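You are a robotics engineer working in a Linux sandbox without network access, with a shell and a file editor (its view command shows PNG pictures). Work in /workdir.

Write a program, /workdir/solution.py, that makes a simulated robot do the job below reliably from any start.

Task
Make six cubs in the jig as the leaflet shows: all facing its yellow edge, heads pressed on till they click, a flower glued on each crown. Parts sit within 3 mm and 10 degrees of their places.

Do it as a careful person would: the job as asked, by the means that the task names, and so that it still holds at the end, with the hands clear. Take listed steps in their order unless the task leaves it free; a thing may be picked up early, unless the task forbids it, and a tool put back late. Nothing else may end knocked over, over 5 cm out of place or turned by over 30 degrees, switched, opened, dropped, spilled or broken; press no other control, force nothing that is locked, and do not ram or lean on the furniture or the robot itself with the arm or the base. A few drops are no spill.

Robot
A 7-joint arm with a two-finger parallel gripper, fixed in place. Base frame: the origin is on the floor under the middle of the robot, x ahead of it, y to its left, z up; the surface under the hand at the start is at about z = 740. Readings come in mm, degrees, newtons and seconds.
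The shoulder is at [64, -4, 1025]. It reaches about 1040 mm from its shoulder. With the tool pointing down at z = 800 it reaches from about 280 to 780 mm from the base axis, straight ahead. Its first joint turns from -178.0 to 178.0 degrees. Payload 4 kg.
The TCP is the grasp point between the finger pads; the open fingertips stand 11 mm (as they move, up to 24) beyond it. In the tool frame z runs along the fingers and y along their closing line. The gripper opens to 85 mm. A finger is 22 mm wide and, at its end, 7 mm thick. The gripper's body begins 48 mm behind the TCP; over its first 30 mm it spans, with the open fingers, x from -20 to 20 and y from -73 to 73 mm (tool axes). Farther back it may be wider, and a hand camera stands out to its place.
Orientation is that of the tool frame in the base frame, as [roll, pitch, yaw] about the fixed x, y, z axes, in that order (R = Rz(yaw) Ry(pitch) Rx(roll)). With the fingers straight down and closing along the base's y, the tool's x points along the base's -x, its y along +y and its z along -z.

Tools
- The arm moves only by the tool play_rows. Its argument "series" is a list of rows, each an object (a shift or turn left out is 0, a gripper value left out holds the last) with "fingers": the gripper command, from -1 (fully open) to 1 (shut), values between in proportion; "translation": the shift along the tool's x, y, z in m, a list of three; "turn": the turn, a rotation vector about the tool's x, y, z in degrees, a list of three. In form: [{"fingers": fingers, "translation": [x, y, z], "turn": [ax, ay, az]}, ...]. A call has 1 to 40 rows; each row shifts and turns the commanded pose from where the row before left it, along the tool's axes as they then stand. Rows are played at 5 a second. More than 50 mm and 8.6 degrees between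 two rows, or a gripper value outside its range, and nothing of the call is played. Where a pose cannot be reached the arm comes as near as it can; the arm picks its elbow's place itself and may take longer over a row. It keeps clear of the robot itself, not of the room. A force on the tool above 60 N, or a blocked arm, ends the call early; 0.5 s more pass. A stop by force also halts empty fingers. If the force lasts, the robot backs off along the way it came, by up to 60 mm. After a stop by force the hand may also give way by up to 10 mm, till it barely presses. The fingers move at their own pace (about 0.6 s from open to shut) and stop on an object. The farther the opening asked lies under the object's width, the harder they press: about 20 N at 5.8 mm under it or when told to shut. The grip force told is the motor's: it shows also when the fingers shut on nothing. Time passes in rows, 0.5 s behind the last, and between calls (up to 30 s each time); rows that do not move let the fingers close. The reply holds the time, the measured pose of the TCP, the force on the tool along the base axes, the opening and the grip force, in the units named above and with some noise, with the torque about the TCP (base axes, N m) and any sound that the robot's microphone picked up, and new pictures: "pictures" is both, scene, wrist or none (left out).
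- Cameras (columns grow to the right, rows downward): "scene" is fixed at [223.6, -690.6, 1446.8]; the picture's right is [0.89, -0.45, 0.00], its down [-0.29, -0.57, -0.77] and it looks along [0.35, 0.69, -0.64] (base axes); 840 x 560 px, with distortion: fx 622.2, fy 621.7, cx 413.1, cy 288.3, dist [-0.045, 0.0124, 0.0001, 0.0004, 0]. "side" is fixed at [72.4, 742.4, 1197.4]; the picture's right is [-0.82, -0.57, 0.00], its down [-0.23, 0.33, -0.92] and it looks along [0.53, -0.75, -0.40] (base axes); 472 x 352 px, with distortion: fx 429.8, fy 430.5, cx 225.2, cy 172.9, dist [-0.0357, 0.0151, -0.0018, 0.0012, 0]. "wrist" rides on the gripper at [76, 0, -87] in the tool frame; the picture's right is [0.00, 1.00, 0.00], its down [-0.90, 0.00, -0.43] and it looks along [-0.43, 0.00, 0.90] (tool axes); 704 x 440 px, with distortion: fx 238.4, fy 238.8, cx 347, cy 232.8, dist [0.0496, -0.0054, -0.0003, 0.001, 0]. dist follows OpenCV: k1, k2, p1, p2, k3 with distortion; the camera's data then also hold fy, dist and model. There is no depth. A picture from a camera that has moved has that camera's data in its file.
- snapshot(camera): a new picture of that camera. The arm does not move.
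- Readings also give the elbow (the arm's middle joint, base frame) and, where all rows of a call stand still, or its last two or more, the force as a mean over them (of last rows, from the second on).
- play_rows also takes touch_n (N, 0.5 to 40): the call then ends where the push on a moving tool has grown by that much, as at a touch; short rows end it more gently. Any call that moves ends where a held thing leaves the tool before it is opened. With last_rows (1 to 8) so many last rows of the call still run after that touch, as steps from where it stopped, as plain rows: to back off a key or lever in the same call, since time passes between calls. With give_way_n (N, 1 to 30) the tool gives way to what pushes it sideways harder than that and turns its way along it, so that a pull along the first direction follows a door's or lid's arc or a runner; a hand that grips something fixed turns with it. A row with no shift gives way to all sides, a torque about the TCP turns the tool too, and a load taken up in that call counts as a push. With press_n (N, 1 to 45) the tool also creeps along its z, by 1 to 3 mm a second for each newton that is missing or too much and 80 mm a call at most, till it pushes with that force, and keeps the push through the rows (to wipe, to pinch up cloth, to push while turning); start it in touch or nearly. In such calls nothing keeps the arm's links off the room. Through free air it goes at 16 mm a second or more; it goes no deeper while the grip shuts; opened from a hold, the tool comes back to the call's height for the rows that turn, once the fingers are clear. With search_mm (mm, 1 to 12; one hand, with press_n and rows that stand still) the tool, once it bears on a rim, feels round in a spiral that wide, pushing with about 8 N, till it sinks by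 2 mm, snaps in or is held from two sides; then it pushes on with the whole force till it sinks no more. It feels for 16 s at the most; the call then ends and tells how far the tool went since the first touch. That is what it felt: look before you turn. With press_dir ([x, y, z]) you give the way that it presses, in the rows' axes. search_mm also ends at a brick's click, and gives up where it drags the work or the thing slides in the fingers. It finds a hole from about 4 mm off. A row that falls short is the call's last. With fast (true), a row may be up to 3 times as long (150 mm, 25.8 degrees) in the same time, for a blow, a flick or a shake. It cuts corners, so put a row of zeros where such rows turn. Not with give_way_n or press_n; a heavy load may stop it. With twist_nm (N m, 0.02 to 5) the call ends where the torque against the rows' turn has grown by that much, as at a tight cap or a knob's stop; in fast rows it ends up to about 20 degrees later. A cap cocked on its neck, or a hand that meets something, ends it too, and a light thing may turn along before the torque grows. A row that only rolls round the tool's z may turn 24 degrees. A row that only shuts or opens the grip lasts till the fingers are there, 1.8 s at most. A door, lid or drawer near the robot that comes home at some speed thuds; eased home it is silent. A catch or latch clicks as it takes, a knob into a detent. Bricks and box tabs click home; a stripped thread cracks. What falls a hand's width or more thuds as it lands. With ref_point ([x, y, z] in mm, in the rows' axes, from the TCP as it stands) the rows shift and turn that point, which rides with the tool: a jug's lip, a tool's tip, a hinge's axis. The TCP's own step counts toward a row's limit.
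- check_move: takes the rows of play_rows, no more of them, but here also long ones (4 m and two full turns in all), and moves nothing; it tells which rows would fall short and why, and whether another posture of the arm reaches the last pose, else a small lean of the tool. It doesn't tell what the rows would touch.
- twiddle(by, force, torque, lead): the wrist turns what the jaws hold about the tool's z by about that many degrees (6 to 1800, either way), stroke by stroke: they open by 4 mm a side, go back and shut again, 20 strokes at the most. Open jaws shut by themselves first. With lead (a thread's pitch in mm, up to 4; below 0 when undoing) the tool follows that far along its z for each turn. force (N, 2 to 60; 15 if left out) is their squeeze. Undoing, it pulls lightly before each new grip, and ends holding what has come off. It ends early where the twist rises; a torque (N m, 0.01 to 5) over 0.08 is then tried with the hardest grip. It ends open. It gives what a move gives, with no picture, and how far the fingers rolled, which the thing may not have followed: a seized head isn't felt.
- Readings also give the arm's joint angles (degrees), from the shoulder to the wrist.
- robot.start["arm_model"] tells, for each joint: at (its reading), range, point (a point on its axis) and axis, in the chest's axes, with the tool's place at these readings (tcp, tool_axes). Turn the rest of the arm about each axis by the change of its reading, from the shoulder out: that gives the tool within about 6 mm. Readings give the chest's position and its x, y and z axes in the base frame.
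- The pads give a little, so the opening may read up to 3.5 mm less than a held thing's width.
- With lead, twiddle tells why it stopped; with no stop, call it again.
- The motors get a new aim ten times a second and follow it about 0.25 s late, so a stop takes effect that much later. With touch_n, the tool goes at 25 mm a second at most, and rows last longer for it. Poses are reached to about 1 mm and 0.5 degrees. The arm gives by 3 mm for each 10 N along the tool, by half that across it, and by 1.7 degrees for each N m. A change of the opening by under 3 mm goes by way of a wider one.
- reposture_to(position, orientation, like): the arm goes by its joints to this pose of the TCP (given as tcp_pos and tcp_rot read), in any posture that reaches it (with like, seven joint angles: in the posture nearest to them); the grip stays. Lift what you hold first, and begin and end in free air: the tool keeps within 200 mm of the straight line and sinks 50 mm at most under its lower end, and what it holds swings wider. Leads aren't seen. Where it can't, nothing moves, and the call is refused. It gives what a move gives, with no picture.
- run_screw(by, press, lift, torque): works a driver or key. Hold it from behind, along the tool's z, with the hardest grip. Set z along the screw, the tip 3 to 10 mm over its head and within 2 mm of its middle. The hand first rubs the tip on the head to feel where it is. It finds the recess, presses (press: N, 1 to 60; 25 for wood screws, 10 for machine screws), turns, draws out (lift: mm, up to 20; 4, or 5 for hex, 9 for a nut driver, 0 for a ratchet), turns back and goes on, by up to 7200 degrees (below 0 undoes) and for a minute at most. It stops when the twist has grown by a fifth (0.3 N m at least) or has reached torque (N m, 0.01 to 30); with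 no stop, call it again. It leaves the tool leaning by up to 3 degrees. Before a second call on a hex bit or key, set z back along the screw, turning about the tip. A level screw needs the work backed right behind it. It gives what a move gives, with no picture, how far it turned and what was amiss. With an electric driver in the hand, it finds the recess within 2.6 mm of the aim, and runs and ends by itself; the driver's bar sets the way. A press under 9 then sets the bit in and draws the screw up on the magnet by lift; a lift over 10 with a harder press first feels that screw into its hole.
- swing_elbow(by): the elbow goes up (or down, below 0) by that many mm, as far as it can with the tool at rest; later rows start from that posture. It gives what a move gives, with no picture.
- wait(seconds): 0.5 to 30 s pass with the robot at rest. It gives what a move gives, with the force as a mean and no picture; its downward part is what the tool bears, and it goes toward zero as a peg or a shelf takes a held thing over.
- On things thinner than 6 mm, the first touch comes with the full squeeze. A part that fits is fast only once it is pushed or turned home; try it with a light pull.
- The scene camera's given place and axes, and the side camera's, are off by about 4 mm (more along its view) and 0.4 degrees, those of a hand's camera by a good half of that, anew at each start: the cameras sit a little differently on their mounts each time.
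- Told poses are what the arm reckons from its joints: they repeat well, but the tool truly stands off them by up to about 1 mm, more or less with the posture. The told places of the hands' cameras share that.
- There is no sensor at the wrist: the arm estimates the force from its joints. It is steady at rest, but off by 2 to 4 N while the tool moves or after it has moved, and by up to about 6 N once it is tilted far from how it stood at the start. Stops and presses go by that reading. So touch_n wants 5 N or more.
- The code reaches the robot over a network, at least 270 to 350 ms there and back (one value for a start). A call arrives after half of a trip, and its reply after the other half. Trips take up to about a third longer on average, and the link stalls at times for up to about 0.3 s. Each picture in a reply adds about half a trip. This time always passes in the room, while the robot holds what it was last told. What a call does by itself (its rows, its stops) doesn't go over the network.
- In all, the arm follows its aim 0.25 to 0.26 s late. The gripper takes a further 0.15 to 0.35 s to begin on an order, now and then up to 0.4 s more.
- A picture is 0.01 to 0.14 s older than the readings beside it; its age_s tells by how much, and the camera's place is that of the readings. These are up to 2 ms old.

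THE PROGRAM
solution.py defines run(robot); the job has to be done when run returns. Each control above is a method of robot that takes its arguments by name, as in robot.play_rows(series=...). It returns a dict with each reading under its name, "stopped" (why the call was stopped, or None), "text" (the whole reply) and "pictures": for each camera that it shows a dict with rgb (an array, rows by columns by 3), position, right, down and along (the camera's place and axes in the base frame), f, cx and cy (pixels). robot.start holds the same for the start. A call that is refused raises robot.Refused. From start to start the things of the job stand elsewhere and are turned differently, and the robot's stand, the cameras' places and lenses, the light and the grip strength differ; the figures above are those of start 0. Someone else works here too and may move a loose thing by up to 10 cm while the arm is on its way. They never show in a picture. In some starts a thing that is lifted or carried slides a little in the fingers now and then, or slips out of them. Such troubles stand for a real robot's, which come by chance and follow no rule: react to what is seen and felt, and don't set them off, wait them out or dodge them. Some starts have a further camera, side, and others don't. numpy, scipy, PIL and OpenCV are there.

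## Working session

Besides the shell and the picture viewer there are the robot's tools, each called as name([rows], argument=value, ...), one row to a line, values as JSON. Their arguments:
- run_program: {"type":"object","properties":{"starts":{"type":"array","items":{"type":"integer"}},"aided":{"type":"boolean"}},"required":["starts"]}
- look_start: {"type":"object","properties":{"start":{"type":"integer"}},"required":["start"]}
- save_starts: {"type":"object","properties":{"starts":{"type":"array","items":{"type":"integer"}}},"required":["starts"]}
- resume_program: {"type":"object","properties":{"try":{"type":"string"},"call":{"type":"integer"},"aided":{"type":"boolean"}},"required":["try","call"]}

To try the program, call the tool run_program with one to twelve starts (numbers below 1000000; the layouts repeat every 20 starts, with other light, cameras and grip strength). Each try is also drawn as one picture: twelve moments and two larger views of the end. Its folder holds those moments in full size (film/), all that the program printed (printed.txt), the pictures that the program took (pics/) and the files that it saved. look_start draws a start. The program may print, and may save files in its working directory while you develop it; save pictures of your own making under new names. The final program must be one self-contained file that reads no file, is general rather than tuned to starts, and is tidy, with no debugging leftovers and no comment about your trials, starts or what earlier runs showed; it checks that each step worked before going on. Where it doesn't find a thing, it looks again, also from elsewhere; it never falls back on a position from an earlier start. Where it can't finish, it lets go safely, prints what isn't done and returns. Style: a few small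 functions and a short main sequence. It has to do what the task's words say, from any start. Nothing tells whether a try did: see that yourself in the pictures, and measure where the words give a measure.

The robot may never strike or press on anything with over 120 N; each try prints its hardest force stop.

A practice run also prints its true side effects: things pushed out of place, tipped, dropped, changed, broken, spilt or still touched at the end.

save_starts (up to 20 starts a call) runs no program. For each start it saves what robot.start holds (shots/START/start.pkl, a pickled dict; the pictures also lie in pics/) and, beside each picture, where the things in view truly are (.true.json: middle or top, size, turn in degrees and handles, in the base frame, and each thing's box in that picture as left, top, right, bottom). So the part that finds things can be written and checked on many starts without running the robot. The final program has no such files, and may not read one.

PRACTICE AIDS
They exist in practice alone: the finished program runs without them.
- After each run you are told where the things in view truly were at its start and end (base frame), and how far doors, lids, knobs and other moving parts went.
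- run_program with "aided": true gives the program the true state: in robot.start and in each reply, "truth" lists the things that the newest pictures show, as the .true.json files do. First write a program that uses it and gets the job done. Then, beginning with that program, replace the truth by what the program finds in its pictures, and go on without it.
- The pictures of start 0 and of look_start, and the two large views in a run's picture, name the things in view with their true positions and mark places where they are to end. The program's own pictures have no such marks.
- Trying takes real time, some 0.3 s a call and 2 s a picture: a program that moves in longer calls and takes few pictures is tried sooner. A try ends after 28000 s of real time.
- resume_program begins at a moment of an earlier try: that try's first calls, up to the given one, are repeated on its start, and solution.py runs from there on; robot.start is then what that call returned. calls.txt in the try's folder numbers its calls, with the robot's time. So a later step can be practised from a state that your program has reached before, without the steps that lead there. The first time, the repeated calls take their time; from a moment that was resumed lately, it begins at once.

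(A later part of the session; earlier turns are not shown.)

View /workdir/dev/a.png

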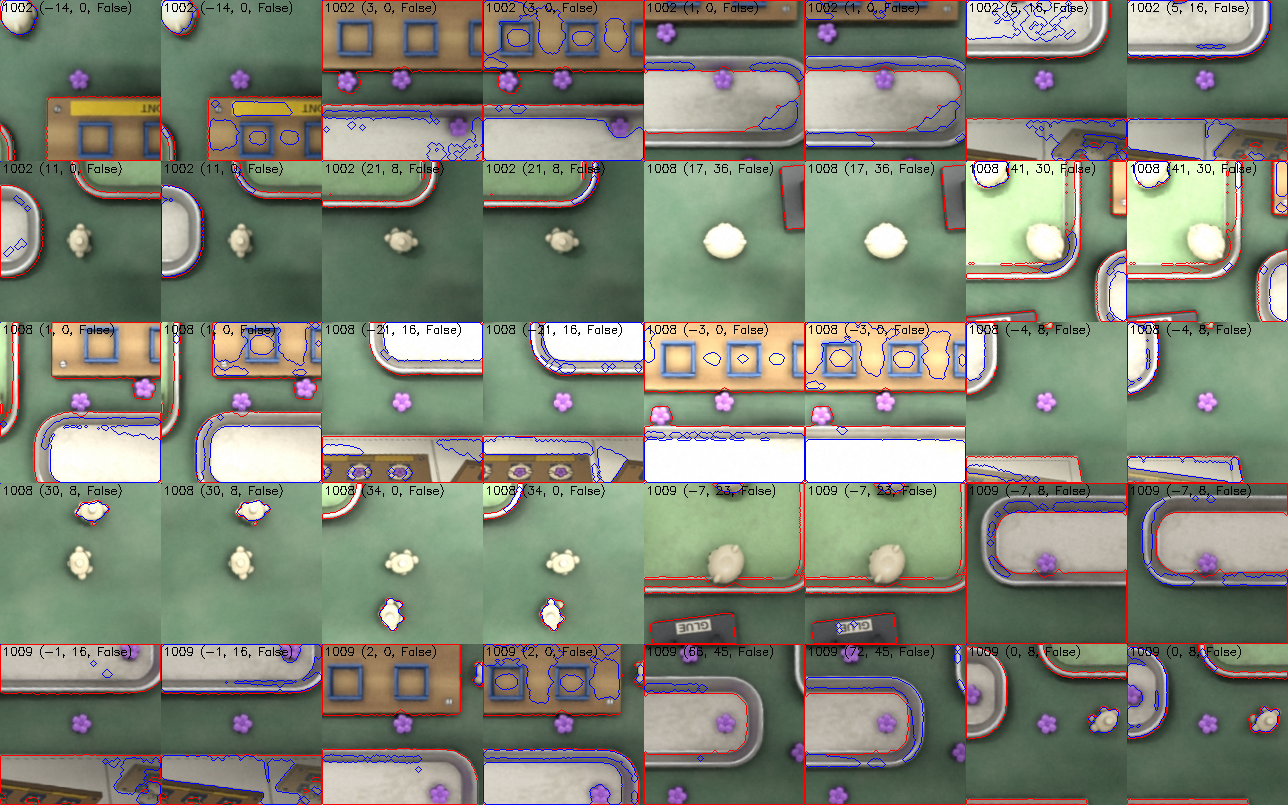

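```bash
cd /workdir/dev; ls; cat mk.py; wc -l sol.py; sed -n 1,420p sol.py
```

```text
P.pkl
S.pkl
__pycache__
a.png
b.png
bt.py
c1.py
c2.py
c3.py
c4.py
c5.py
cal.pkl
cal0.pkl
cam.py
cl.py
clean_v6.py
dbg.txt
ds.py
e1.py
e2.py
e3.py
e4.py
ed.py
ev.py
ev2.py
ev3.py
ev4.py
f.sh
fl1.py
gt.py
gt2.py
hs.py
kin.py
lib.py
lint.py
m0.png
m1.png
m2.png
m3.png
m4.png
mk.py
mont.py
per.py
pk.py
q1.py
q2.py
q3.py
q4.py
q5.py
q6.py
shg.py
shp.py
sm.py
sol.py
sol_v1.py
sol_v2.py
sol_v3.py
sol_v4.py
sol_v5.py
sol_v6.py
sv.py
t1.py
t10.py
t11.py
t12.py
t13.py
t2.py
t3.py
t4.py
t5.py
t6.py
t7.py
t8.py
t9.py
tail.py
two.py
us.py
v.py
x1.py
x2.py
x3.py
x4.py
x5.py
import sys
s=open('/workdir/dev/sol.py').read()
if 'final' not in sys.argv: s+=open('/workdir/dev/tail.py').read()
for f in sys.argv[1:]:
    if f.endswith('.py'): s+=open('/workdir/dev/'+f).read()
open('/workdir/solution.py','w').write(s)
1097 sol.py
"""Makes six cubs in the jig: the bodies, then the heads, then a glued flower on each crown.

Lengths are in mm and angles in degrees. A part's own frame has x toward its face and z up.
"""
from collections import namedtuple
from contextlib import suppress

import cv2
import numpy as np
from scipy import ndimage
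from scipy.optimize import least_squares
from scipy.spatial import cKDTree
from scipy.spatial.transform import Rotation

TABLE = 740.0                       # nominal; a touch refines it
SHOULDER = np.array([60, 0, 1025])
UPPER_ARM, FOREARM, WRIST = 420.8, 314.3, 309.5     # the last from the wrist's middle to the TCP
CAMERA = np.array([76, 0, -87])
TRAVEL = 930                        # TCP height at which the hand clears the glue stand
HOVER = 55                          # the hand looks from this far back before it grips
BOARD, FRAMES = 14, 19.5            # over the table: the jig's board, the middle of its blue frames
POCKETS = np.array([[x, y, 0] for x in (31.1, -31.1) for y in (64, 0, -64)])
NECK, CROWN = 37, 14.4              # from the board up to a head's middle, from there up to its crown
NOZZLE = np.array([0, 0, -78.4])    # from where the bottle is gripped
HOLD = 16                           # seconds; well over the 6 that the leaflet asks for
FRESH = 30                          # seconds for which a dab is wet enough to go for a flower
TILTS = np.arange(-45, 71)          # what the hand can take on close over the table
UP = np.array([0, 0, 1.0])


class Setback(Exception):
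    """A step did not work out; it may be tried again."""


class OutOfReach(Setback):
    """The arm fell short of a pose."""


# ---------------------------------------------------------------- geometry

def wrap(angle, period=360):
    return (angle + period / 2) % period - period / 2


def ramp(value, low, high):
    return np.clip((value - low) / (high - low), 0, 1)


def about_z(yaw):
    return Rotation.from_rotvec(np.multiply.outer(yaw, UP), degrees=True)


def pointing(yaw, tilt=0):
    """The tool pointing down with its camera toward yaw, and its fingers swung that way by tilt."""
    return Rotation.from_euler("xyz", np.stack(np.broadcast_arrays(180, -tilt, yaw), axis=-1), degrees=True)


def bearing(place):
    return np.degrees(np.arctan2(place[1], place[0]))


def apart(a, b):
    return np.linalg.norm(np.subtract(a, b)[..., :2], axis=-1)


def off_vertical(direction):
    return np.degrees(np.arccos(np.clip(direction[..., 2], -1, 1)))


def each_of(*choices):
    """All combinations of the choices, as one flat array for each."""
    return (values.ravel() for values in np.meshgrid(*choices))


def placed(points, places, turns):
    """The same points in each of many poses."""
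    return points @ turns.as_matrix().transpose(0, 2, 1) + places[:, None]


def level_grid(centre, reach, step):
    """Points of a level patch round centre; rows run along x, columns along y."""
    x, y = np.meshgrid(*[np.arange(-r, r + step / 2, step) for r in np.broadcast_to(reach, 2)], indexing="ij")
    return np.dstack([x, y, 0 * x]) + centre


class Pose(namedtuple("Pose", "place turn")):
    def apply(self, points):
        return self.turn.apply(points) + self.place

    def __mul__(self, other):
        return Pose(self.apply(other.place), self.turn * other.turn)

    def inverse(self):
        return Pose(-self.turn.inv().apply(self.place), self.turn.inv())

    def nudged(self, by):
        return Pose(self.place + by[:3], Rotation.from_rotvec(by[3:], degrees=True) * self.turn)

    def raised(self, by):
        return Pose(self.place + by * UP, self.turn)

    def backed(self, by):
        return Pose(self.apply(-by * UP), self.turn)

    @property
    def yaw(self):
        return bearing(self.turn.apply([1, 0, 0]))

    @property
    def lean(self):
        return off_vertical(self.turn.apply(UP))


# ---------------------------------------------------------------- shapes: lists of convex pieces with their colours

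def lump(centre, radii, roundness=1.0):
    """Points on an ellipsoid; with less roundness it tends to an upright cylinder."""
    around, up = np.radians(np.mgrid[0:360:15, -84:85:14]).reshape(2, -1)
    ring, height = np.cos(up) ** roundness, np.sign(up) * abs(np.sin(up)) ** roundness
    return np.c_[ring * np.cos(around), ring * np.sin(around), height] * radii + centre


def pair(centre, radii):
    return [(lump(np.multiply(centre, [1, side, 1]), radii), "cream") for side in (1, -1)]


def box(centre, half):
    return np.mgrid[-1:2:2, -1:2:2, -1:2:2].reshape(3, -1).T * half + centre


def rings(*levels):
    """Points on a stack of level ellipses, each given by its height and two radii."""
    return np.vstack([lump([0, 0, z], [x, y, 0], 0) for z, x, y in levels])


# mark: its colour, the radius that this fills and the one that it stays within; sign: a colour that little else has;
# rise: height of the part's middle; opening: of the fingers round it; tips: their height over its middle;
# width: what they then read.
Kind = namedtuple("Kind", "name mark sign symmetry rise opening tips width shape")
Part = namedtuple("Part", "kind pose view share")
BODY = Kind("body", ("cub", 6, 18), "shirt", 360, 15, 24, 7.5, 8.8, [
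    (lump([0, 0, -6], [9.3, 12.3, 8.3], 0.7), "green"), (lump([0, 0, 1.7], [9.4, 11.6, 3.2], 0.6), "cream"),
    (lump([0, 0, 10.5], 4.5, 0.3), "cream"), (lump([-9.2, 0, -10.2], 2.8), "cream"),
    *pair([1.3, 12.6, -1], [3.9, 3.7, 5.6]), *pair([8.3, 7.1, -11.6], [4.7, 4.1, 3.4])])
HEAD = Kind("head", ("cub", 12, 24), None, 360, 14, 51, -8, 34.8, [
    (lump([0, 0, -0.7], [16.4, 19.9, 15.8], 0.9), "cream"), (lump([14.7, 0, -4.2], [3.6, 6.9, 4.6]), "cream"),
    *pair([0, 16.6, 9.1], [3, 3.6, 4.6])])
FLOWER = Kind("flower", ("purple", 4, 13), "purple", 72, 4, 30, -4, 19.5, [(lump([0, 0, -1], [5, 5, 2]), "purple")] + [
    (lump(about_z(yaw).apply([-5.7, 0, 0]), [4.3, 4.3, 2.6], 0.3), "purple") for yaw in range(0, 360, 72)])
SHIRT, HIPS = rings((-11.3, 8.8, 11.6), (-5, 9.5, 12.4), (1.5, 9, 11.4)), rings((-15, 7.6, 10.2), (-11.5, 8.7, 11.5))
TOPPLED = {"body": BODY._replace(opening=48, tips=-7, width=17, shape=[(SHIRT, "green"), (HIPS, "cream")] + BODY.shape[1:]),
           "head": HEAD._replace(opening=56, tips=-10, width=28, shape=HEAD.shape + [(rings((-14, 5, 6.5)), "dark")]),
           "flower": FLOWER._replace(opening=32, width=6)}
BOTTLE = Kind("bottle", None, None, 360, 103, 60, -10, 36, [
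    (rings((18, 7.9, 15.2), (14, 9.7, 16.7), (-8, 11.5, 19.2), (-25, 10.2, 18), (-37, 8.4, 12.8), (-47, 5.7, 6.7)), "grey"),
    (rings((-47, 6.5, 6.5), (-55, 6.5, 6.5)), "grey"), (rings((-56, 3.6, 3.6), (NOZZLE[2], 1, 1)), "grey"),
    (box([-10, 0, 4.5], [0, 10.5, 3]), "red"), (lump([-10, 0, -12], [0, 8.6, 6.4]), "red")])
STAND = [(box([0, 0, 6.2], [30.7, 41.5, 6.2]), "dark"), (box([-24, 0, 12.5], [5.6, 17, 0]), "white"),
         (box([0, 0, 71.5], [14.6, 22.9, 14.3]), "cream"), (box([0, 0, 40], [14.7, 23.8, 29]), "dark"),
         (rings((121, 7.9, 15.2), (117, 9.7, 16.7), (95, 11.5, 19.2), (86, 10, 18)), "grey")]


def surface(kind):
    return np.vstack([points for points, _ in kind.shape])


def fingertip(width):
    """How far the fingertips stand beyond the TCP."""
    return np.interp(width, [0, 35, 60, 85], [24, 23.5, 19, 11])


# ---------------------------------------------------------------- pictures

class View:
    """A wrist picture, free of distortion, with the place of its camera."""

    def __init__(self, reply, tint, mount):
        picture = reply["pictures"]["wrist"]
        self.focal = np.array([picture["f"], picture["fy"]])
        self.middle = np.array([picture["cx"], picture["cy"]])
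        lens = np.vstack([np.c_[np.diag(self.focal), self.middle], UP])
        self.rgb = cv2.undistort(picture["rgb"], lens, np.array(picture["dist"])).astype(np.float32)
        axes = np.column_stack([picture[name] for name in ("right", "down", "along")])
        self.told = Pose(np.array(picture["position"]), Rotation.from_matrix(axes))
        self.tint = tint
        self.set_mount(mount)
        self.clear = (self.past_the_gripper(reply) & self.rgb.any(axis=2)).astype(np.float32)

    def set_mount(self, mount):
        """Correct the told place by how the camera is shifted and turned on its mount."""
        self.origin = self.told.apply(mount[:3])
        self.axes = (self.told.turn * Rotation.from_rotvec(mount[3:], degrees=True)).as_matrix()

    def past_the_gripper(self, reply):
        tool = Rotation.from_euler("xyz", reply["tcp_rot"], degrees=True).as_matrix()
        flat = (np.dstack(np.meshgrid(*map(np.arange, self.rgb.shape[1::-1]))) - self.middle) / self.focal
        rays = np.dstack([flat, np.ones(flat.shape[:2])]) @ (self.axes.T @ tool)
        eye = (self.origin - reply["tcp_pos"]) @ tool
        near, far = (eye + rays * (x - eye[0]) / np.minimum(rays[..., :1], -1e-3) for x in (12, -12))
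        back, gap = fingertip(reply["width"]) + 1.5 - near[..., 2], reply["width"] / 2 - 1
        finger = (back > 0) & (abs(far[..., 1]) > gap) & (abs(near[..., 1]) < gap + 14 + 0.45 * back)
        return ~finger & (near[..., 2] > -40)

    def project(self, points):
        seen = (points - self.origin) @ self.axes
        return seen[..., :2] / np.maximum(seen[..., 2:], 1) * self.focal + self.middle

    def sample(self, image, grid):
        return pick(image, self.project(grid))

    def chroma(self):
        """Redness and blueness against green, less the camera's colour cast."""
        red, green, blue = np.log(cv2.GaussianBlur(self.rgb, (0, 0), 0.6) + 4).transpose(2, 0, 1)
        return red - green - self.tint[0], blue - green - self.tint[1]

    def colour(self, name):
        """How much each pixel has of a colour, from 0 to 1."""
        red, blue = self.chroma()
        burnt = ramp(self.rgb[..., 1], 235, 253)
        if name == "cub":
            pale = self.rgb[..., ::2].mean(axis=2) / np.median(self.rgb[self.clear > 0])
            share = 8 * np.log(np.maximum(pale, 0.95)) * (1 - self.colour("purple")) + 12 * self.colour("shirt")
        elif name == "shirt":
            share = ramp(red, -0.4, -0.55) * ramp(blue, -0.1, -0.2)
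        elif name == "green":
            share = ramp(red - 0.06 * burnt, -0.07, -0.12) * ramp(blue, -0.03, -0.08) * ramp(red, -0.5, -0.4)
        elif name == "purple":
            share = ramp(blue, 0.1, 0.4) * ramp(red, 0, 0.1)
        elif name == "blue":
            share = ramp(blue - red, 0, 0.6) * ramp(blue, 0, 0.15)
        elif name == "yellow":
            share = ramp(blue, -0.45, -0.6)
        else:
            usual = np.median(self.rgb[..., 1][self.clear > 0])
            share = ramp(self.rgb[..., 1] / usual, 0.8, 0.65) * ramp(abs(red) + abs(blue), 0.3, 0.2)
        return (share * self.clear).astype(np.float32)


def pick(image, pixels):
    return cv2.remap(image, pixels.astype(np.float32), None, cv2.INTER_LINEAR)


def colour_cast(views):
    """The camera's colour cast, from the green of the table."""
    grid = level_grid([600, 0, TABLE], (200, 400), 4)
    chroma = np.vstack([view.sample(np.dstack(view.chroma()), grid)[view.sample(view.clear, grid) == 1] for view in views])
    mat = abs(chroma - np.median(chroma, axis=0)).max(axis=1) < 0.08
    return np.median(chroma[mat], axis=0) + [0.215, 0.17]


def seen_anywhere(views, colour, grid):
    return np.max([view.sample(view.colour(colour), grid) for view in views], axis=0)


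def seen_on_average(views, colour, grid):
    shares = sum(view.sample(view.colour(colour), grid) for view in views)
    return shares / (sum(view.sample(view.clear, grid) for view in views) + 0.01)


def peaks(grid, score, least, span):
    """The points of a grid at which a score is highest within a span of cells, the best first."""
    top = (score == ndimage.maximum_filter(score, span | 1)) & (score > least)
    return grid[top][np.argsort(-score[top])]


def patches(views, grid, colour, core, span):
    """Where on a 2 mm grid the views agree on a round patch, with an edge between two radii; the plainest first."""
    total = weight = 0
    ways, rim = about_z(np.arange(0, 360, 30)).apply([0.5, 0, 0])[:, :2], span // 2
    for view in views:
        share, clear = (cv2.blur(view.sample(image, grid), (3, 3)) for image in (view.colour(colour), view.clear))
        clear, edge, seen = np.pad(clear[rim:-rim, rim:-rim], rim), 0, 0.01
        for way in ways:
            inner, outer = (np.round(way * radius).astype(int) for radius in (core, span))
            both = np.roll(clear, inner, (0, 1)) * np.roll(clear, outer, (0, 1))
            edge += both * ramp(np.roll(share, inner, (0, 1)) - np.roll(share, outer, (0, 1)), 0, 1)
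            seen += both
        steep = (view.origin[2] - grid[..., 2]) / np.linalg.norm(grid - view.origin, axis=2)
        trust = ramp(seen / len(ways), 0.6, 0.9) * steep ** 3
        total += trust * edge / seen
        weight += trust
    return peaks(grid, ndimage.gaussian_filter(total / (weight + 0.03), 1), 0.5, span)


def outline(shape, pose, view):
    """The visible edge of a shape: points in the shape's own frame, and their outward normals in the picture."""
    flat = [view.project(pose.apply(points)).astype(np.float32) for points, _ in shape]
    hulls = [cv2.convexHull(pixels, returnPoints=False).ravel() for pixels in flat]
    depth = [np.linalg.norm(pose.apply(points.mean(axis=0)) - view.origin) for points, _ in shape]
    edge = []
    for i, (points, colour) in enumerate(shape):
        ring = np.r_[hulls[i], hulls[i][0]]
        length = np.r_[0, np.cumsum(np.linalg.norm(np.diff(flat[i][ring], axis=0), axis=1))]
        marks = np.linspace(0, length[-1], int(np.clip(length[-1] / 1.5, 8, 200)), endpoint=False)
        rim = np.column_stack([np.interp(marks, length, column) for column in np.c_[points, flat[i]][ring].T])
        normals = (np.roll(rim[:, 3:], -1, axis=0) - np.roll(rim[:, 3:], 1, axis=0)) @ [[0, -1], [1, 0]]
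        normals /= np.linalg.norm(normals, axis=1, keepdims=True) + 1e-9
        seen = np.ones(len(rim), bool)
        for j, (_, other) in enumerate(shape):
            if j != i and (other == colour or depth[j] < depth[i]):
                hull = flat[j][hulls[j]]
                seen &= [cv2.pointPolygonTest(hull, spot, False) < 0 for spot in rim[:, 3:] + normals]
        edge.append(np.c_[rim[:, :3], normals][seen])
    return np.hsplit(np.vstack(edge), [3])


def nearest_edges(view, pixels, normals, reach):
    """For each outline point: how far along its normal the colour changes most, and how plainly (0 to 1)."""
    steps = np.linspace(-reach, reach, 41)
    spots = pixels + np.multiply.outer(steps, normals)
    change = pick(view.rgb, spots - 0.8 * normals) - pick(view.rgb, spots + 0.8 * normals)
    size = np.square(change @ [[1, 0, 0], [-1, -0.7, 0.3], [0, 0.7, 0]]).sum(axis=-1)
    profile = np.log1p(size / 40) * pick(view.clear, spots + 2 * normals)
    return steps[profile.argmax(axis=0)], ramp(profile.max(axis=0), 0.5, 1.8)


def fit(shape, views, start, doubt, reaches=(5, 3.5, 2.5, 2, 1.5), axes=np.eye(3)):
    """Move a shape till its outline lies on the pictures' edges; doubt is how far off it may be along and about the axes.

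    Gives the pose, and the share of the outline that lies on an edge (its harmonic mean over the views)."""
    shift, prior = np.zeros(6), np.kron(np.eye(2), axes) / np.square(doubt) @ np.kron(np.eye(2), axes.T)
    for reach in reaches:
        pose, rows, in_sight = start.nudged(shift), [], []
        for view in views:
            points, normals = outline(shape, pose, view)
            pixels = view.project(pose.apply(points))
            moved = [view.project(start.nudged(shift + axis).apply(points)) - pixels for axis in np.eye(6) / 100]
            rows.append(np.column_stack([*(moved * normals).sum(axis=2) * 100, *nearest_edges(view, pixels, normals, reach)]))
            in_sight.append(max(pick(view.clear, (pixels + 2 * normals)[None]).sum(), len(pixels) / 3))
        table, step = np.vstack(rows), np.zeros(6)
        slopes, gaps, plain = table[:, :6], table[:, 6], table[:, 7]
        for width in (reach, reach / 2, reach / 3):
            weights = plain / (1 + ((gaps - slopes @ step) / width) ** 2) ** 2
            step = np.linalg.solve(slopes.T * weights @ slopes + prior, slopes.T @ (weights * gaps) - prior @ shift)
        shift += step
    on_edges = np.add.reduceat(weights, np.cumsum([0] + [len(row) for row in rows[:-1]]))
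    return start.nudged(shift), 1 / np.mean(in_sight / (on_edges + 0.01))


def best_fit(shape, views, starts, doubt, **options):
    return max((fit(shape, views, start, doubt, **options) for start in starts), key=lambda result: result[1])


def mottle(view, pose, height, radius):
    """How unevenly bright a disc across a part's axis is, in per cent."""
    disc = level_grid([0, 0, height], radius, 0.5)
    disc = disc[apart(disc, 0) <= radius]
    light = np.log(view.sample(cv2.GaussianBlur(view.rgb.mean(axis=2), (0, 0), 0.5), pose.apply(disc)[None])[0] + 4)
    return 100 * np.std(light - disc @ np.linalg.lstsq(disc, light, rcond=None)[0])


def fit_upright(kind, place, view, step=24):
    starts = [Pose(place, about_z(yaw)) for yaw in range(0, kind.symmetry, step)]
    return best_fit(kind.shape, [view], starts, [5, 5, 0.3, 0.01, 0.01, 20], reaches=(8, 5, 3.5, 2.5, 2, 1.5))


def shows_sign(kind, place, views):
    return bool(kind.sign) and seen_anywhere(views, kind.sign, level_grid(place, 13, 1)).mean() > 0.02


def likeness(kind, place, views):
    """How much the views show of a part at a place, by its outline and its sign."""
    patch = level_grid(place, 13, 1)
    view = max(views, key=lambda view: view.sample(view.clear, patch).min() / np.linalg.norm(view.origin - place))
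    return fit_upright(kind, place, view, 45)[1] + 0.3 * shows_sign(kind, place, views)


def standing(kind, place, view):
    """The part that stands upright at a place, or None. Turned over, a head shows its socket and a flower is plain."""
    pose, share = fit_upright(kind, place, view)
    if kind is HEAD:
        upright = share - mottle(view, pose, CROWN, 10) / 100 > 0.49
    else:
        upright = share > 0.44 and (kind is BODY or mottle(view, pose, 2, 5.5) > 2.8)
    return Part(kind, pose, view, share) if upright else None


def lying(kind, foot, views):
    """The part that rests on a spot in whatever way, or None."""
    rests = [(0, 0), (0, 180)] + [(side, lean) for side in range(0, 360, 90) for lean in (30, 75, 110, 140)]
    turns = [Rotation.from_euler("zyz", [*rest, yaw], degrees=True) for rest in rests for yaw in range(0, 360, 24)]
    starts = [Pose(foot - turn.apply(surface(kind))[:, 2].min() * UP, turn) for turn in turns]
    pose, share = best_fit(TOPPLED[kind.name].shape, views, starts, [4, 4, 3, 12, 12, 20], reaches=(9, 6, 4, 2.5, 1.5))
    if kind is FLOWER:
        facing = [pose.turn.apply(UP) @ (view.origin - pose.place) / np.linalg.norm(view.origin - pose.place) for view in views[1:]]
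        best = np.argmax(np.abs(facing))
        if (mottle(views[1 + best], pose, 2 * np.sign(facing[best]), 5) > 3.2) != (facing[best] > 0):
            pose = Pose(pose.place, pose.turn * pointing(0))
    if share + 0.1 * shows_sign(kind, pose.place, views) < 0.3:
        return None
    if pose.lean < 10:
        return Part(kind, Pose(pose.place, about_z(pose.yaw)), views[0], share)
    return Part(TOPPLED[kind.name], pose, views[0], share)


def find_jig(views, table):
    """The middle of the six blue frames, turned so that x points to the yellow edge; None if they are not seen."""
    grid, patch = level_grid([600, 0, table + FRAMES], (350, 500), 2), level_grid([0, 0, 0], 110, 2)
    blue, best, jig = seen_anywhere(views, "blue", grid), 0.3, None
    for yaw in range(-88, 92, 4):
        spots = patch @ about_z(yaw).as_matrix()
        frames = abs(abs(spots[:, :, None] - POCKETS).max(axis=3).min(axis=2) - 15) < 4
        pattern = (frames / frames.sum() - ~frames / (~frames).sum()).astype(np.float32)
        _, score, _, (column, row) = cv2.minMaxLoc(cv2.matchTemplate(blue, pattern, cv2.TM_CCORR))
        if score > best:
            best, jig = score, Pose(grid[row + len(patch) // 2, column + len(patch) // 2], about_z(yaw))
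    if jig is None:
        return None
    sides = [jig.apply(level_grid([x, 0, -5], (6, 80), 2).reshape(-1, 3))[None] for x in (60, -60)]
    front, back = (seen_anywhere(views, "yellow", side).mean() for side in sides)
    return Pose(jig.place, about_z(jig.yaw + 180 * (back > front)))


def calibrate(views, jig):
    """Fit the camera's mount and the jig's pose to the blue frames as seen from several sides."""
    sights = []
    for view in views:
        blue = view.colour("blue")
        for pocket in POCKETS:
            spot = jig.apply(pocket)
```

```bash
cd /workdir/dev; sed -n 420,780p sol.py
```

```text
            spot = jig.apply(pocket)
            for _ in range(3):
                grid = level_grid(spot, 27, 0.5)
                share = view.sample(blue, grid) + 1e-6
                spot = np.tensordot(share, grid, 2) / share.sum()
            if view.sample(view.clear, grid).mean() > 0.97 and share.mean() > 0.08:
                sights.append((view, pocket, view.project(spot)))

    def moved(guess):
        return jig.nudged([*guess[6:8], 0, 0, 0, guess[8]])

    def misfit(guess):
        for each in views:
            each.set_mount(guess[:6])
        errors = [each.project(moved(guess).apply(frame)) - pixel for each, frame, pixel in sights]
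        return np.r_[np.ravel(errors) / 0.4, guess[:6] / [2, 2, 4, 0.25, 0.25, 0.25]]

    result = least_squares(misfit, np.zeros(9), loss="soft_l1")
    if len(sights) < 12 or np.median(abs(result.fun)) > 3:
        raise Setback("the jig's frames are not seen plainly")
    return result.x[:6], moved(result.x)


# ---------------------------------------------------------------- the arm

class Arm:
    def __init__(self, robot):
        self.robot, self.reply = robot, robot.start
        self.aim = self.pose        # the commanded pose, from which rows count

    @property
    def pose(self):
        return Pose(np.array(self.reply["tcp_pos"]), Rotation.from_euler("xyz", self.reply["tcp_rot"], degrees=True))

    @property
    def width(self):
        return self.reply["width"]

    def call(self, control, aim, **arguments):
        try:
            self.reply = control(**arguments)
        except self.robot.Refused as refusal:
            raise Setback(f"the arm refused a move: {refusal}") from None
        short = any(name.startswith("out of reach") for name in self.reply)
        self.aim = self.pose if short or self.reply["stopped"] else aim
        if self.reply["stopped"] and "touch_n" not in arguments:
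            raise Setback(self.reply["stopped"])
        if short and np.linalg.norm(aim.place - self.pose.place) > 3:
            raise OutOfReach("a place is out of the arm's reach")

    def coordinates(self, pose):
        """Place and angles of a pose, with the yaw counted the way that the last joint can go."""
        roll, pitch, yaw = (pose.turn * pointing(0)).as_euler("xyz", degrees=True)
        twist = wrap(yaw - bearing(pose.place))
        if abs(twist) > 130:
            twist = wrap(twist - self.reply["joint angles"][6]) + self.reply["joint angles"][6]
        return np.r_[pose.place, roll, pitch, bearing(pose.place) + twist]

    def path(self, goals, step):
        """Poses on straight lines through the goals, from the commanded pose on."""
        poses = [self.aim]
        for goal in goals:
            start, end = self.coordinates(poses[-1]), self.coordinates(goal)
            count = max(np.linalg.norm(end[:3] - start[:3]) / step, np.linalg.norm(end[3:] - start[3:]) / 8)
            poses += [Pose(point[:3], Rotation.from_euler("xyz", point[3:], degrees=True) * pointing(0))
                      for point in np.linspace(start, end, int(count) + 2)[1:]]
        return poses

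    def move(self, *goals, width=None, step=45, rest=0, **options):
        """Go through the goals, then stand for so many rows."""
        poses = self.path(goals, step)
        poses += poses[-1:] * rest
        rows = [{"translation": (shift / 1000).tolist(), "turn": turn.as_rotvec(degrees=True).tolist()}
                for shift, turn in (before.inverse() * after for before, after in zip(poses, poses[1:]))]
        if width is not None:
            rows[0]["fingers"] = 1 - width / 42.5
        while len(rows) > 40:
            self.call(self.robot.play_rows, poses[30], series=rows[:30])
            rows, poses = rows[30:], poses[30:]
        self.call(self.robot.play_rows, poses[-1], series=rows, **options)

    def travel(self, goal, height=TRAVEL, **options):
        """Go to a pose by way of a height that clears what is on the table, and not too near the shoulder."""
        if apart(self.aim.place, goal.place) < 25 and (self.aim.turn.inv() * goal.turn).magnitude() < 0.3:
            return self.move(goal, **options)
        way = [aloft(self.aim, height), aloft(goal, height), goal]
        if min(np.linalg.norm(pose.backed(WRIST).place - SHOULDER) for pose in self.path(way, 45)) < 255:
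            way.insert(1, inboard((self.aim.place + goal.place) / 2))
        self.move(*way, **options)

    def feel(self, goal, force=6, step=10):
        """Go toward a pose till the tool touches something; gives how far above it the tool ended."""
        self.move(goal, step=step, touch_n=force)
        return self.pose.place[2] - goal.place[2]

    def close_in(self, goal, before):
        """Go to a pose just before a goal; gives the goal, moved against the amount by which the arm strays sideways."""
        self.move(before)
        return Pose(goal.place + (before.place - self.pose.place) * [1, 1, 0], goal.turn)

    def press(self, goal, force):
        """From a touch, bear down at a pose with about that force."""
        for _ in range(3):
            missing = force - self.reply["wrist_force"][2]
            if missing > 1.5:
                self.move(goal.raised(self.aim.place[2] - goal.place[2] - missing / 1.8))

    def grip(self, width):
        self.call(self.robot.play_rows, self.aim, series=[{"fingers": 1 - width / 42.5}])

    def wait(self, seconds):
        self.call(self.robot.wait, self.aim, seconds=seconds)

    def reposture(self, pose, elbow=0):
        """Go to a pose by the joints, with the elbow swung sideways by that angle."""
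        base = bearing(pose.place) + elbow / 3
        twist = wrap(pose.yaw - base) if not elbow else -158 * np.sign(elbow)
        self.call(self.robot.reposture_to, pose, position=pose.place.tolist(),
                  orientation=pose.turn.as_euler("xyz", degrees=True).tolist(),
                  like=[float(angle) for angle in (base, 35, elbow, 70, -elbow, 70, twist)])

    def straighten(self, anyway=False):
        """Get back to the plain posture if the elbow has sunk, or the wrist is flipped or near its stop."""
        _, _, elbow, _, roll, bend, twist = self.reply["joint angles"]
        if anyway or abs(elbow) > 65 or abs(roll) > 100 or bend < 0 or abs(twist) > 140:
            with suppress(OutOfReach):
                self.travel(Pose(inboard(self.aim.place).place, self.aim.turn))
            self.reposture(inboard(self.aim.place))


def aloft(pose, height=TRAVEL):
    return pose.raised(max(height - pose.place[2], 0))


def inboard(place):
    """A tool pose high up in free air, on the way to a place."""
    return Pose(np.r_[place[:2] * np.clip(apart(place, 0), 420, 600) / apart(place, 0), 990], pointing(bearing(place)))


def stretch(place, turn):
    """How far a tool pose lies outside of what the arm reaches with ease: too far, too near, or the wrist's bend."""
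    along = turn.apply(UP)
    wrist = place - WRIST * along - SHOULDER
    span, out = np.linalg.norm(wrist, axis=-1), apart(wrist, 0)
    cosine = np.clip((span ** 2 + FOREARM ** 2 - UPPER_ARM ** 2) / (2 * span * FOREARM), -1, 1)
    slope = np.arctan2(wrist[..., 2], out) - np.arccos(cosine)
    outward = (along * wrist)[..., :2].sum(axis=-1) / out
    bent = outward * np.sin(slope) - along[..., 2] * np.cos(slope)
    straight = outward * np.cos(slope) + along[..., 2] * np.sin(slope)
    return np.max([span - 712, 275 - span, 20 - 100 * bent, -40 - 100 * straight, 0 * span], axis=0)


def over(spot, height):
    """A tool pose that puts the camera above a spot, looking down on it."""
    for tilt in range(10, 41, 5):
        turn = pointing(bearing(spot), tilt)
        place = np.array([*spot[:2], height]) - turn.apply(CAMERA)
        if not stretch(place, turn):
            return Pose(place, turn)
    out = np.clip(np.hypot(*place[:2]), 380, 850) / np.hypot(*place[:2])
    return Pose(place * [out, out, 1], pointing(bearing(spot), 10 if out > 1 else 40))


# ---------------------------------------------------------------- choosing a grip

def finger_points(kind):
    """Points on the ends of the open fingers and on the way that they close, in the tool's frame."""
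    inner, outer, tip = kind.width / 2 + 2, kind.opening / 2 + 7.5, fingertip(kind.opening)
    return np.array([[x, side * y, tip - back] for x in np.linspace(-11, 11, 7) for side in (1, -1)
                     for back, wider in ((0, 0), (6, 0), (12, 7), (24, 11)) for y in np.linspace(inner, outer + wider, 4)])


def hand_spheres(kind):
    """Centres and radii of spheres that cover the hand behind its fingertips; the first four are on the fingers."""
    half = kind.opening / 2
    sides = [[0, side * y, z, r] for y, z, r in ((half + 6, 8, 12), (half + 18, -18, 17), (46, -55, 26)) for side in (1, -1)]
    return np.array(sides + [[76, 0, -95, 32], [0, 0, -75, 42]] + [[0, 0, -z, 48] for z in (125, 180, 240, 300)])


def clearance(obstacles, spheres, places, turns):
    """For each of many tool poses: the least distance from the hand's spheres to the obstacles."""
    return (obstacles.query(placed(spheres[:, :3], places, turns), distance_upper_bound=75)[0] - spheres[:, 3]).min(axis=1)


def low_obstacles(part, floor):
    """Round a part: maps of the distance to rims and the like, and to other parts, each with the height that they reach."""
    view, grid = part.view, level_grid([*part.pose.place[:2], floor + 10], 80, 1)
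    own = np.zeros(view.clear.shape, np.float32)
    for points, _ in part.kind.shape:
        cv2.fillConvexPoly(own, cv2.convexHull(view.project(part.pose.apply(points)).round().astype(np.int32)), 1)
    own = ndimage.binary_dilation(view.sample(own, grid) > 0.3, iterations=3)
    around = ndimage.binary_dilation(own, iterations=5) & ~own
    bare = view.sample(view.colour("green"), grid) > 0.5
    if bare[around].mean() < 0.3:
        light = view.sample(view.rgb[..., 1], grid)
        bare = ndimage.binary_opening(own | (light > 0.85 * np.median(light[around])), iterations=4)
    taken = ndimage.binary_opening(~bare & ~own & (view.sample(view.clear, grid) > 0.5))
    parts = ndimage.binary_opening(taken & (view.sample(view.colour("cub"), grid) > 0.5), iterations=3)
    for mask, height in ((taken, 17), (parts, 38)):
        mask[0, 0] = True
        yield (ndimage.distance_transform_edt(~mask) - ndimage.distance_transform_edt(mask)).astype(np.float32), floor + height


def awkwardness(bench, kind, places, turns):
    """For each of many tool poses: a cost for being near things, hard to reach, or like one that has failed."""
    spheres, back = hand_spheres(kind), places - HOVER * turns.apply(UP)
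    room = np.minimum(*(clearance(bench.tall, spheres, tcp, turns) for tcp in (places, back))) / 2 - 3
    room = np.minimum(room, clearance(bench.low, spheres[4:], places, turns))
    yaw = bearing(turns.apply([1, 0, 0]).T)
    twist = abs(wrap(yaw - bearing(places.T)))
    reach = stretch(places, turns) + stretch(back * [1, 1, 0] + TRAVEL * UP, turns)
    cost = np.maximum(4 - room, 0) ** 2 + (twist / 80) ** 2 + 1e4 * (twist > 128) + 100 * reach
    for other in bench.failed:
        cost += 30 * (apart(places, other.place) < 12) * (abs(wrap(yaw - other.yaw, 180)) < 15)
    return cost


def choose_grip(bench, part):
    """The best tool pose round a part, and whether the part can go to the jig as it is then held."""
    kind, place = part.kind, part.pose.place
    angle, tilt, slide = each_of(np.arange(0, 360, 6), [0, 8, 16, 23, 30, 36, 45, 52, 60, 68, -10, -20, -28, -36, -44],
                                 [0, -3, 3, -6, 6, -8, 8])
    turn, slope = pointing(part.pose.yaw + angle, tilt), np.radians(abs(tilt))
    tips = place + about_z(part.pose.yaw + angle).apply([1, 0, 0]) * slide[:, None] + np.outer(kind.tips + 11 * np.sin(slope), UP)
    tcp = tips - fingertip(kind.width) * turn.apply(UP)
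    shallow = (11 * np.cos(slope) - slide * np.sign(tilt)) * np.tan(slope)
    fingers, room = placed(finger_points(kind), tcp, turn), np.full(len(tcp), 99.0)
    for distance, top in low_obstacles(part, bench.floor(place)):
        free = pick(distance, np.clip(fingers[..., 1::-1] - place[1::-1] + 80, 0, 160))
        room = np.minimum(room, np.where(fingers[..., 2] < top, free, 99).min(axis=1))
    up_in_hand = turn.inv().apply(part.pose.turn.apply(UP))
    lean_left = off_vertical(placed(up_in_hand, np.zeros((len(TILTS), 3)), pointing(0, TILTS))).min(axis=0)
    suits = {"body": abs(wrap(bench.jig.yaw + angle)) < 115, "head": angle % 180 == 90, "flower": angle % 36 == 18}[kind.name]
    direct = suits & (tilt == 0) & (abs(slide) <= 3) & (part.pose.lean < 10)
    cost = (awkwardness(bench, kind, tcp, turn) + np.maximum(4 - room, 0) ** 2 + 8 * ~direct + 0.1 * abs(tilt)
            + 0.4 * lean_left + 20 * (lean_left > 70) + 0.06 * slide ** 2 + (0.2 if kind.tips < -5 else 1.5) * shallow ** 2
            + 4 * (kind.name == "flower") * ~suits)
    best = cost.argmin()
    return Pose(tcp[best], turn[best]), direct[best] and (room[best] > 2 or kind is not FLOWER)


def choose_release(bench):
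    """The tool pose that puts the held part on a clear spot, as upright as can be, or else fit to be turned further."""
    kind, held = bench.held
    number, twist, tilt = each_of(range(len(bench.clearings)), [0, -45, 45, -70, 70, -90, 90, -110, 110], TILTS)
    spot = np.array(bench.clearings)[number]
    turn = pointing(bearing(spot.T) + twist, tilt)
    ends = np.vstack([held.apply(surface(kind)[::3]), box(fingertip(kind.width) * UP, [11, 0, 0])])
    lowest = placed(ends, 0 * spot, turn)[..., 2].min(axis=1)
    tcp = spot - turn.apply(held.place) * [1, 1, 0] - np.outer(lowest, UP)
    up = turn.apply(held.turn.apply(UP))
    outward = abs((up * spot)[:, :2].sum(axis=1)) / apart(spot, 0)
    best = (awkwardness(bench, kind, tcp, turn) + off_vertical(up) + 20 * outward + number).argmin()
    return Pose(tcp[best], turn[best])


# ---------------------------------------------------------------- the work

class Bench:
    """The arm at its table, with what it has found out there."""

    def __init__(self, robot):
        self.arm = Arm(robot)
        self.tint, self.mount, self.table = (0, 0), np.zeros(6), TABLE
        self.jig = self.stand = self.leaflet = self.clearings = self.tall = self.low = None
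        self.views, self.surveys = [], 0
        self.spots = {}             # kind's name: where loose ones were seen
        self.failed = []            # tool poses in which taking or setting down was begun but not ended
        self.bound = None           # of the part on its way to the jig: its kind, its target and the tool pose there
        self.held = None            # the kind and the pose in the tool's frame of what the fingers hold
        self.built = {}             # (kind's name, pocket's number): the part
        self.dabbed = {}            # pocket's number: the time of its last dab

    def look(self, pose=None, **options):
        if pose is None:
            self.arm.move(rest=1, pictures="wrist")
        else:
            self.arm.travel(pose, rest=2, pictures="wrist", **options)
        return View(self.arm.reply, self.tint, self.mount)

    # -- finding things

    def survey(self):
        """Look over the whole table, each time from other places than the time before."""
        self.surveys += 1
        lanes = ((430, 0), (620, 20)) if self.surveys % 2 else ((380, 0), (640, 28))
        stops = [-420, -140, 140, 420] if self.surveys % 2 else [-450, -225, 0, 225, 450]
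        self.arm.straighten()
        self.views = [self.look(Pose(np.array([x, side * y, 1000.0]), pointing(0, tilt)), width=85)
                      for (x, tilt), side in zip(lanes, (1, -1)) for y in stops]
        self.spots = {}

    def map_table(self):
        """From the last survey: the table with the low things on it, clear spots near the jig, and the leaflet."""
        grid = level_grid([600, 0, self.table], (400, 600), 4)
        green = seen_on_average(self.views, "green", grid)
        regions, _ = ndimage.label(green > 0.7)
        room = 4 * ndimage.distance_transform_edt(regions == np.bincount(regions[regions > 0]).argmax())
        merit = (abs(apart(grid, 0) - 520) < 110) * (np.minimum(room, 75) - apart(grid, self.jig.place) / 20 + 99)
        self.low, self.clearings = cKDTree((grid + np.multiply.outer(room == 0, 28 * UP)).reshape(-1, 3)), []
        for _ in range(3):
            self.clearings.append(grid.reshape(-1, 3)[merit.argmax()])
            merit *= apart(grid, self.clearings[-1]) > 70
        behind = (apart(grid, self.jig.apply([-400, 0, 0])) < 280) & (grid[..., 0] > self.jig.place[0] + 200)
        leaflet = ndimage.binary_opening((green < 0.1) & behind, np.ones((12, 40)))
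        depth = np.cumsum(leaflet, axis=0)
        foot = grid[leaflet & (depth == 1)]
        self.leaflet = np.vstack([grid[depth > 0] + 10 * UP] + [foot + [0.45 * z, 0, z] for z in range(0, 260, 8)])
        self.map_tall()

    def map_tall(self):
        """Points on all that the hand has to keep clear of."""
        points = [self.leaflet, self.jig.place] + [part.pose.apply(surface(part.kind)) for part in self.built.values()]
        if self.stand:
            points += [self.stand.apply(level_grid([0, 0, z], (15, 24), 6).reshape(-1, 3)) for z in range(10, 125, 8)]
        self.tall = cKDTree(np.vstack(points))

    def get_bearings(self):
        """Find the jig, feel the table's height, calibrate the camera and find the glue."""
        self.arm.reposture(Pose(np.array([430, -300, 1000.0]), pointing(0)))
        self.tint = (0, 0)
        self.survey()
        self.tint = colour_cast(self.views)
        for view in self.views:
            view.tint = self.tint
        self.jig = find_jig(self.views, self.table)
        if self.jig is None:
            raise Setback("the jig is not in sight")
        self.map_table()
        touch = Pose(self.clearings[0] + fingertip(0) * UP, pointing(0))
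        self.arm.travel(touch.raised(20), width=0)
        miss = self.arm.feel(touch.raised(-12)) - 12
        if abs(miss) > 10:
            raise Setback("the table is not felt where it is seen")
        self.table, self.jig = self.table + miss, self.jig.raised(miss)
        close = [self.look(Pose(self.jig.place + pointing(yaw).apply([-20, 0, -height]), pointing(yaw)), width=85)
                 for yaw, height in ((-90, 75), (0, 90), (90, 75))]
        self.mount, self.jig = calibrate(self.views + close, self.jig)
        self.find_stand()
        self.map_table()

    def find_stand(self):
        grid = level_grid([650, 0, self.table + 12], (280, 520), 4)
        dark = seen_on_average(self.views, "dark", grid)
        for spot in peaks(grid, ndimage.gaussian_filter(dark, 5) - 1.5 * ndimage.gaussian_filter(dark, 12), 0.1, 28)[:4]:
            view = self.look(over(spot - [90, 0, 0], self.table + 330), width=85)
            starts = [Pose(spot + [x, y, -12], about_z(yaw)) for x, y, yaw in zip(*each_of([-6, 6], [-15, 0, 15], range(-45, 46, 15)))]
            pose, share = best_fit(STAND, [view], starts, [9, 9, 0.5, 0.01, 0.01, 15], reaches=(9, 7, 5, 3, 2, 1.5))
            if share > 0.22:
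                self.stand = pose
                return
        raise Setback("the glue is not in sight")

    def floor(self, spot):
        """The height of what a part rests on at a spot."""
        return self.table + BOARD * (abs((spot - self.jig.place) @ self.jig.turn.as_matrix()[:, :2]) < [72, 107]).all(axis=-1)

    def loose_spots(self, kind, views, centre, reach):
        """Where the views show something like a part that is not yet built in, the likeliest first."""
        grid = level_grid(centre, reach, 2)
        grid[..., 2] = self.floor(grid) + 2 + kind.rise
```

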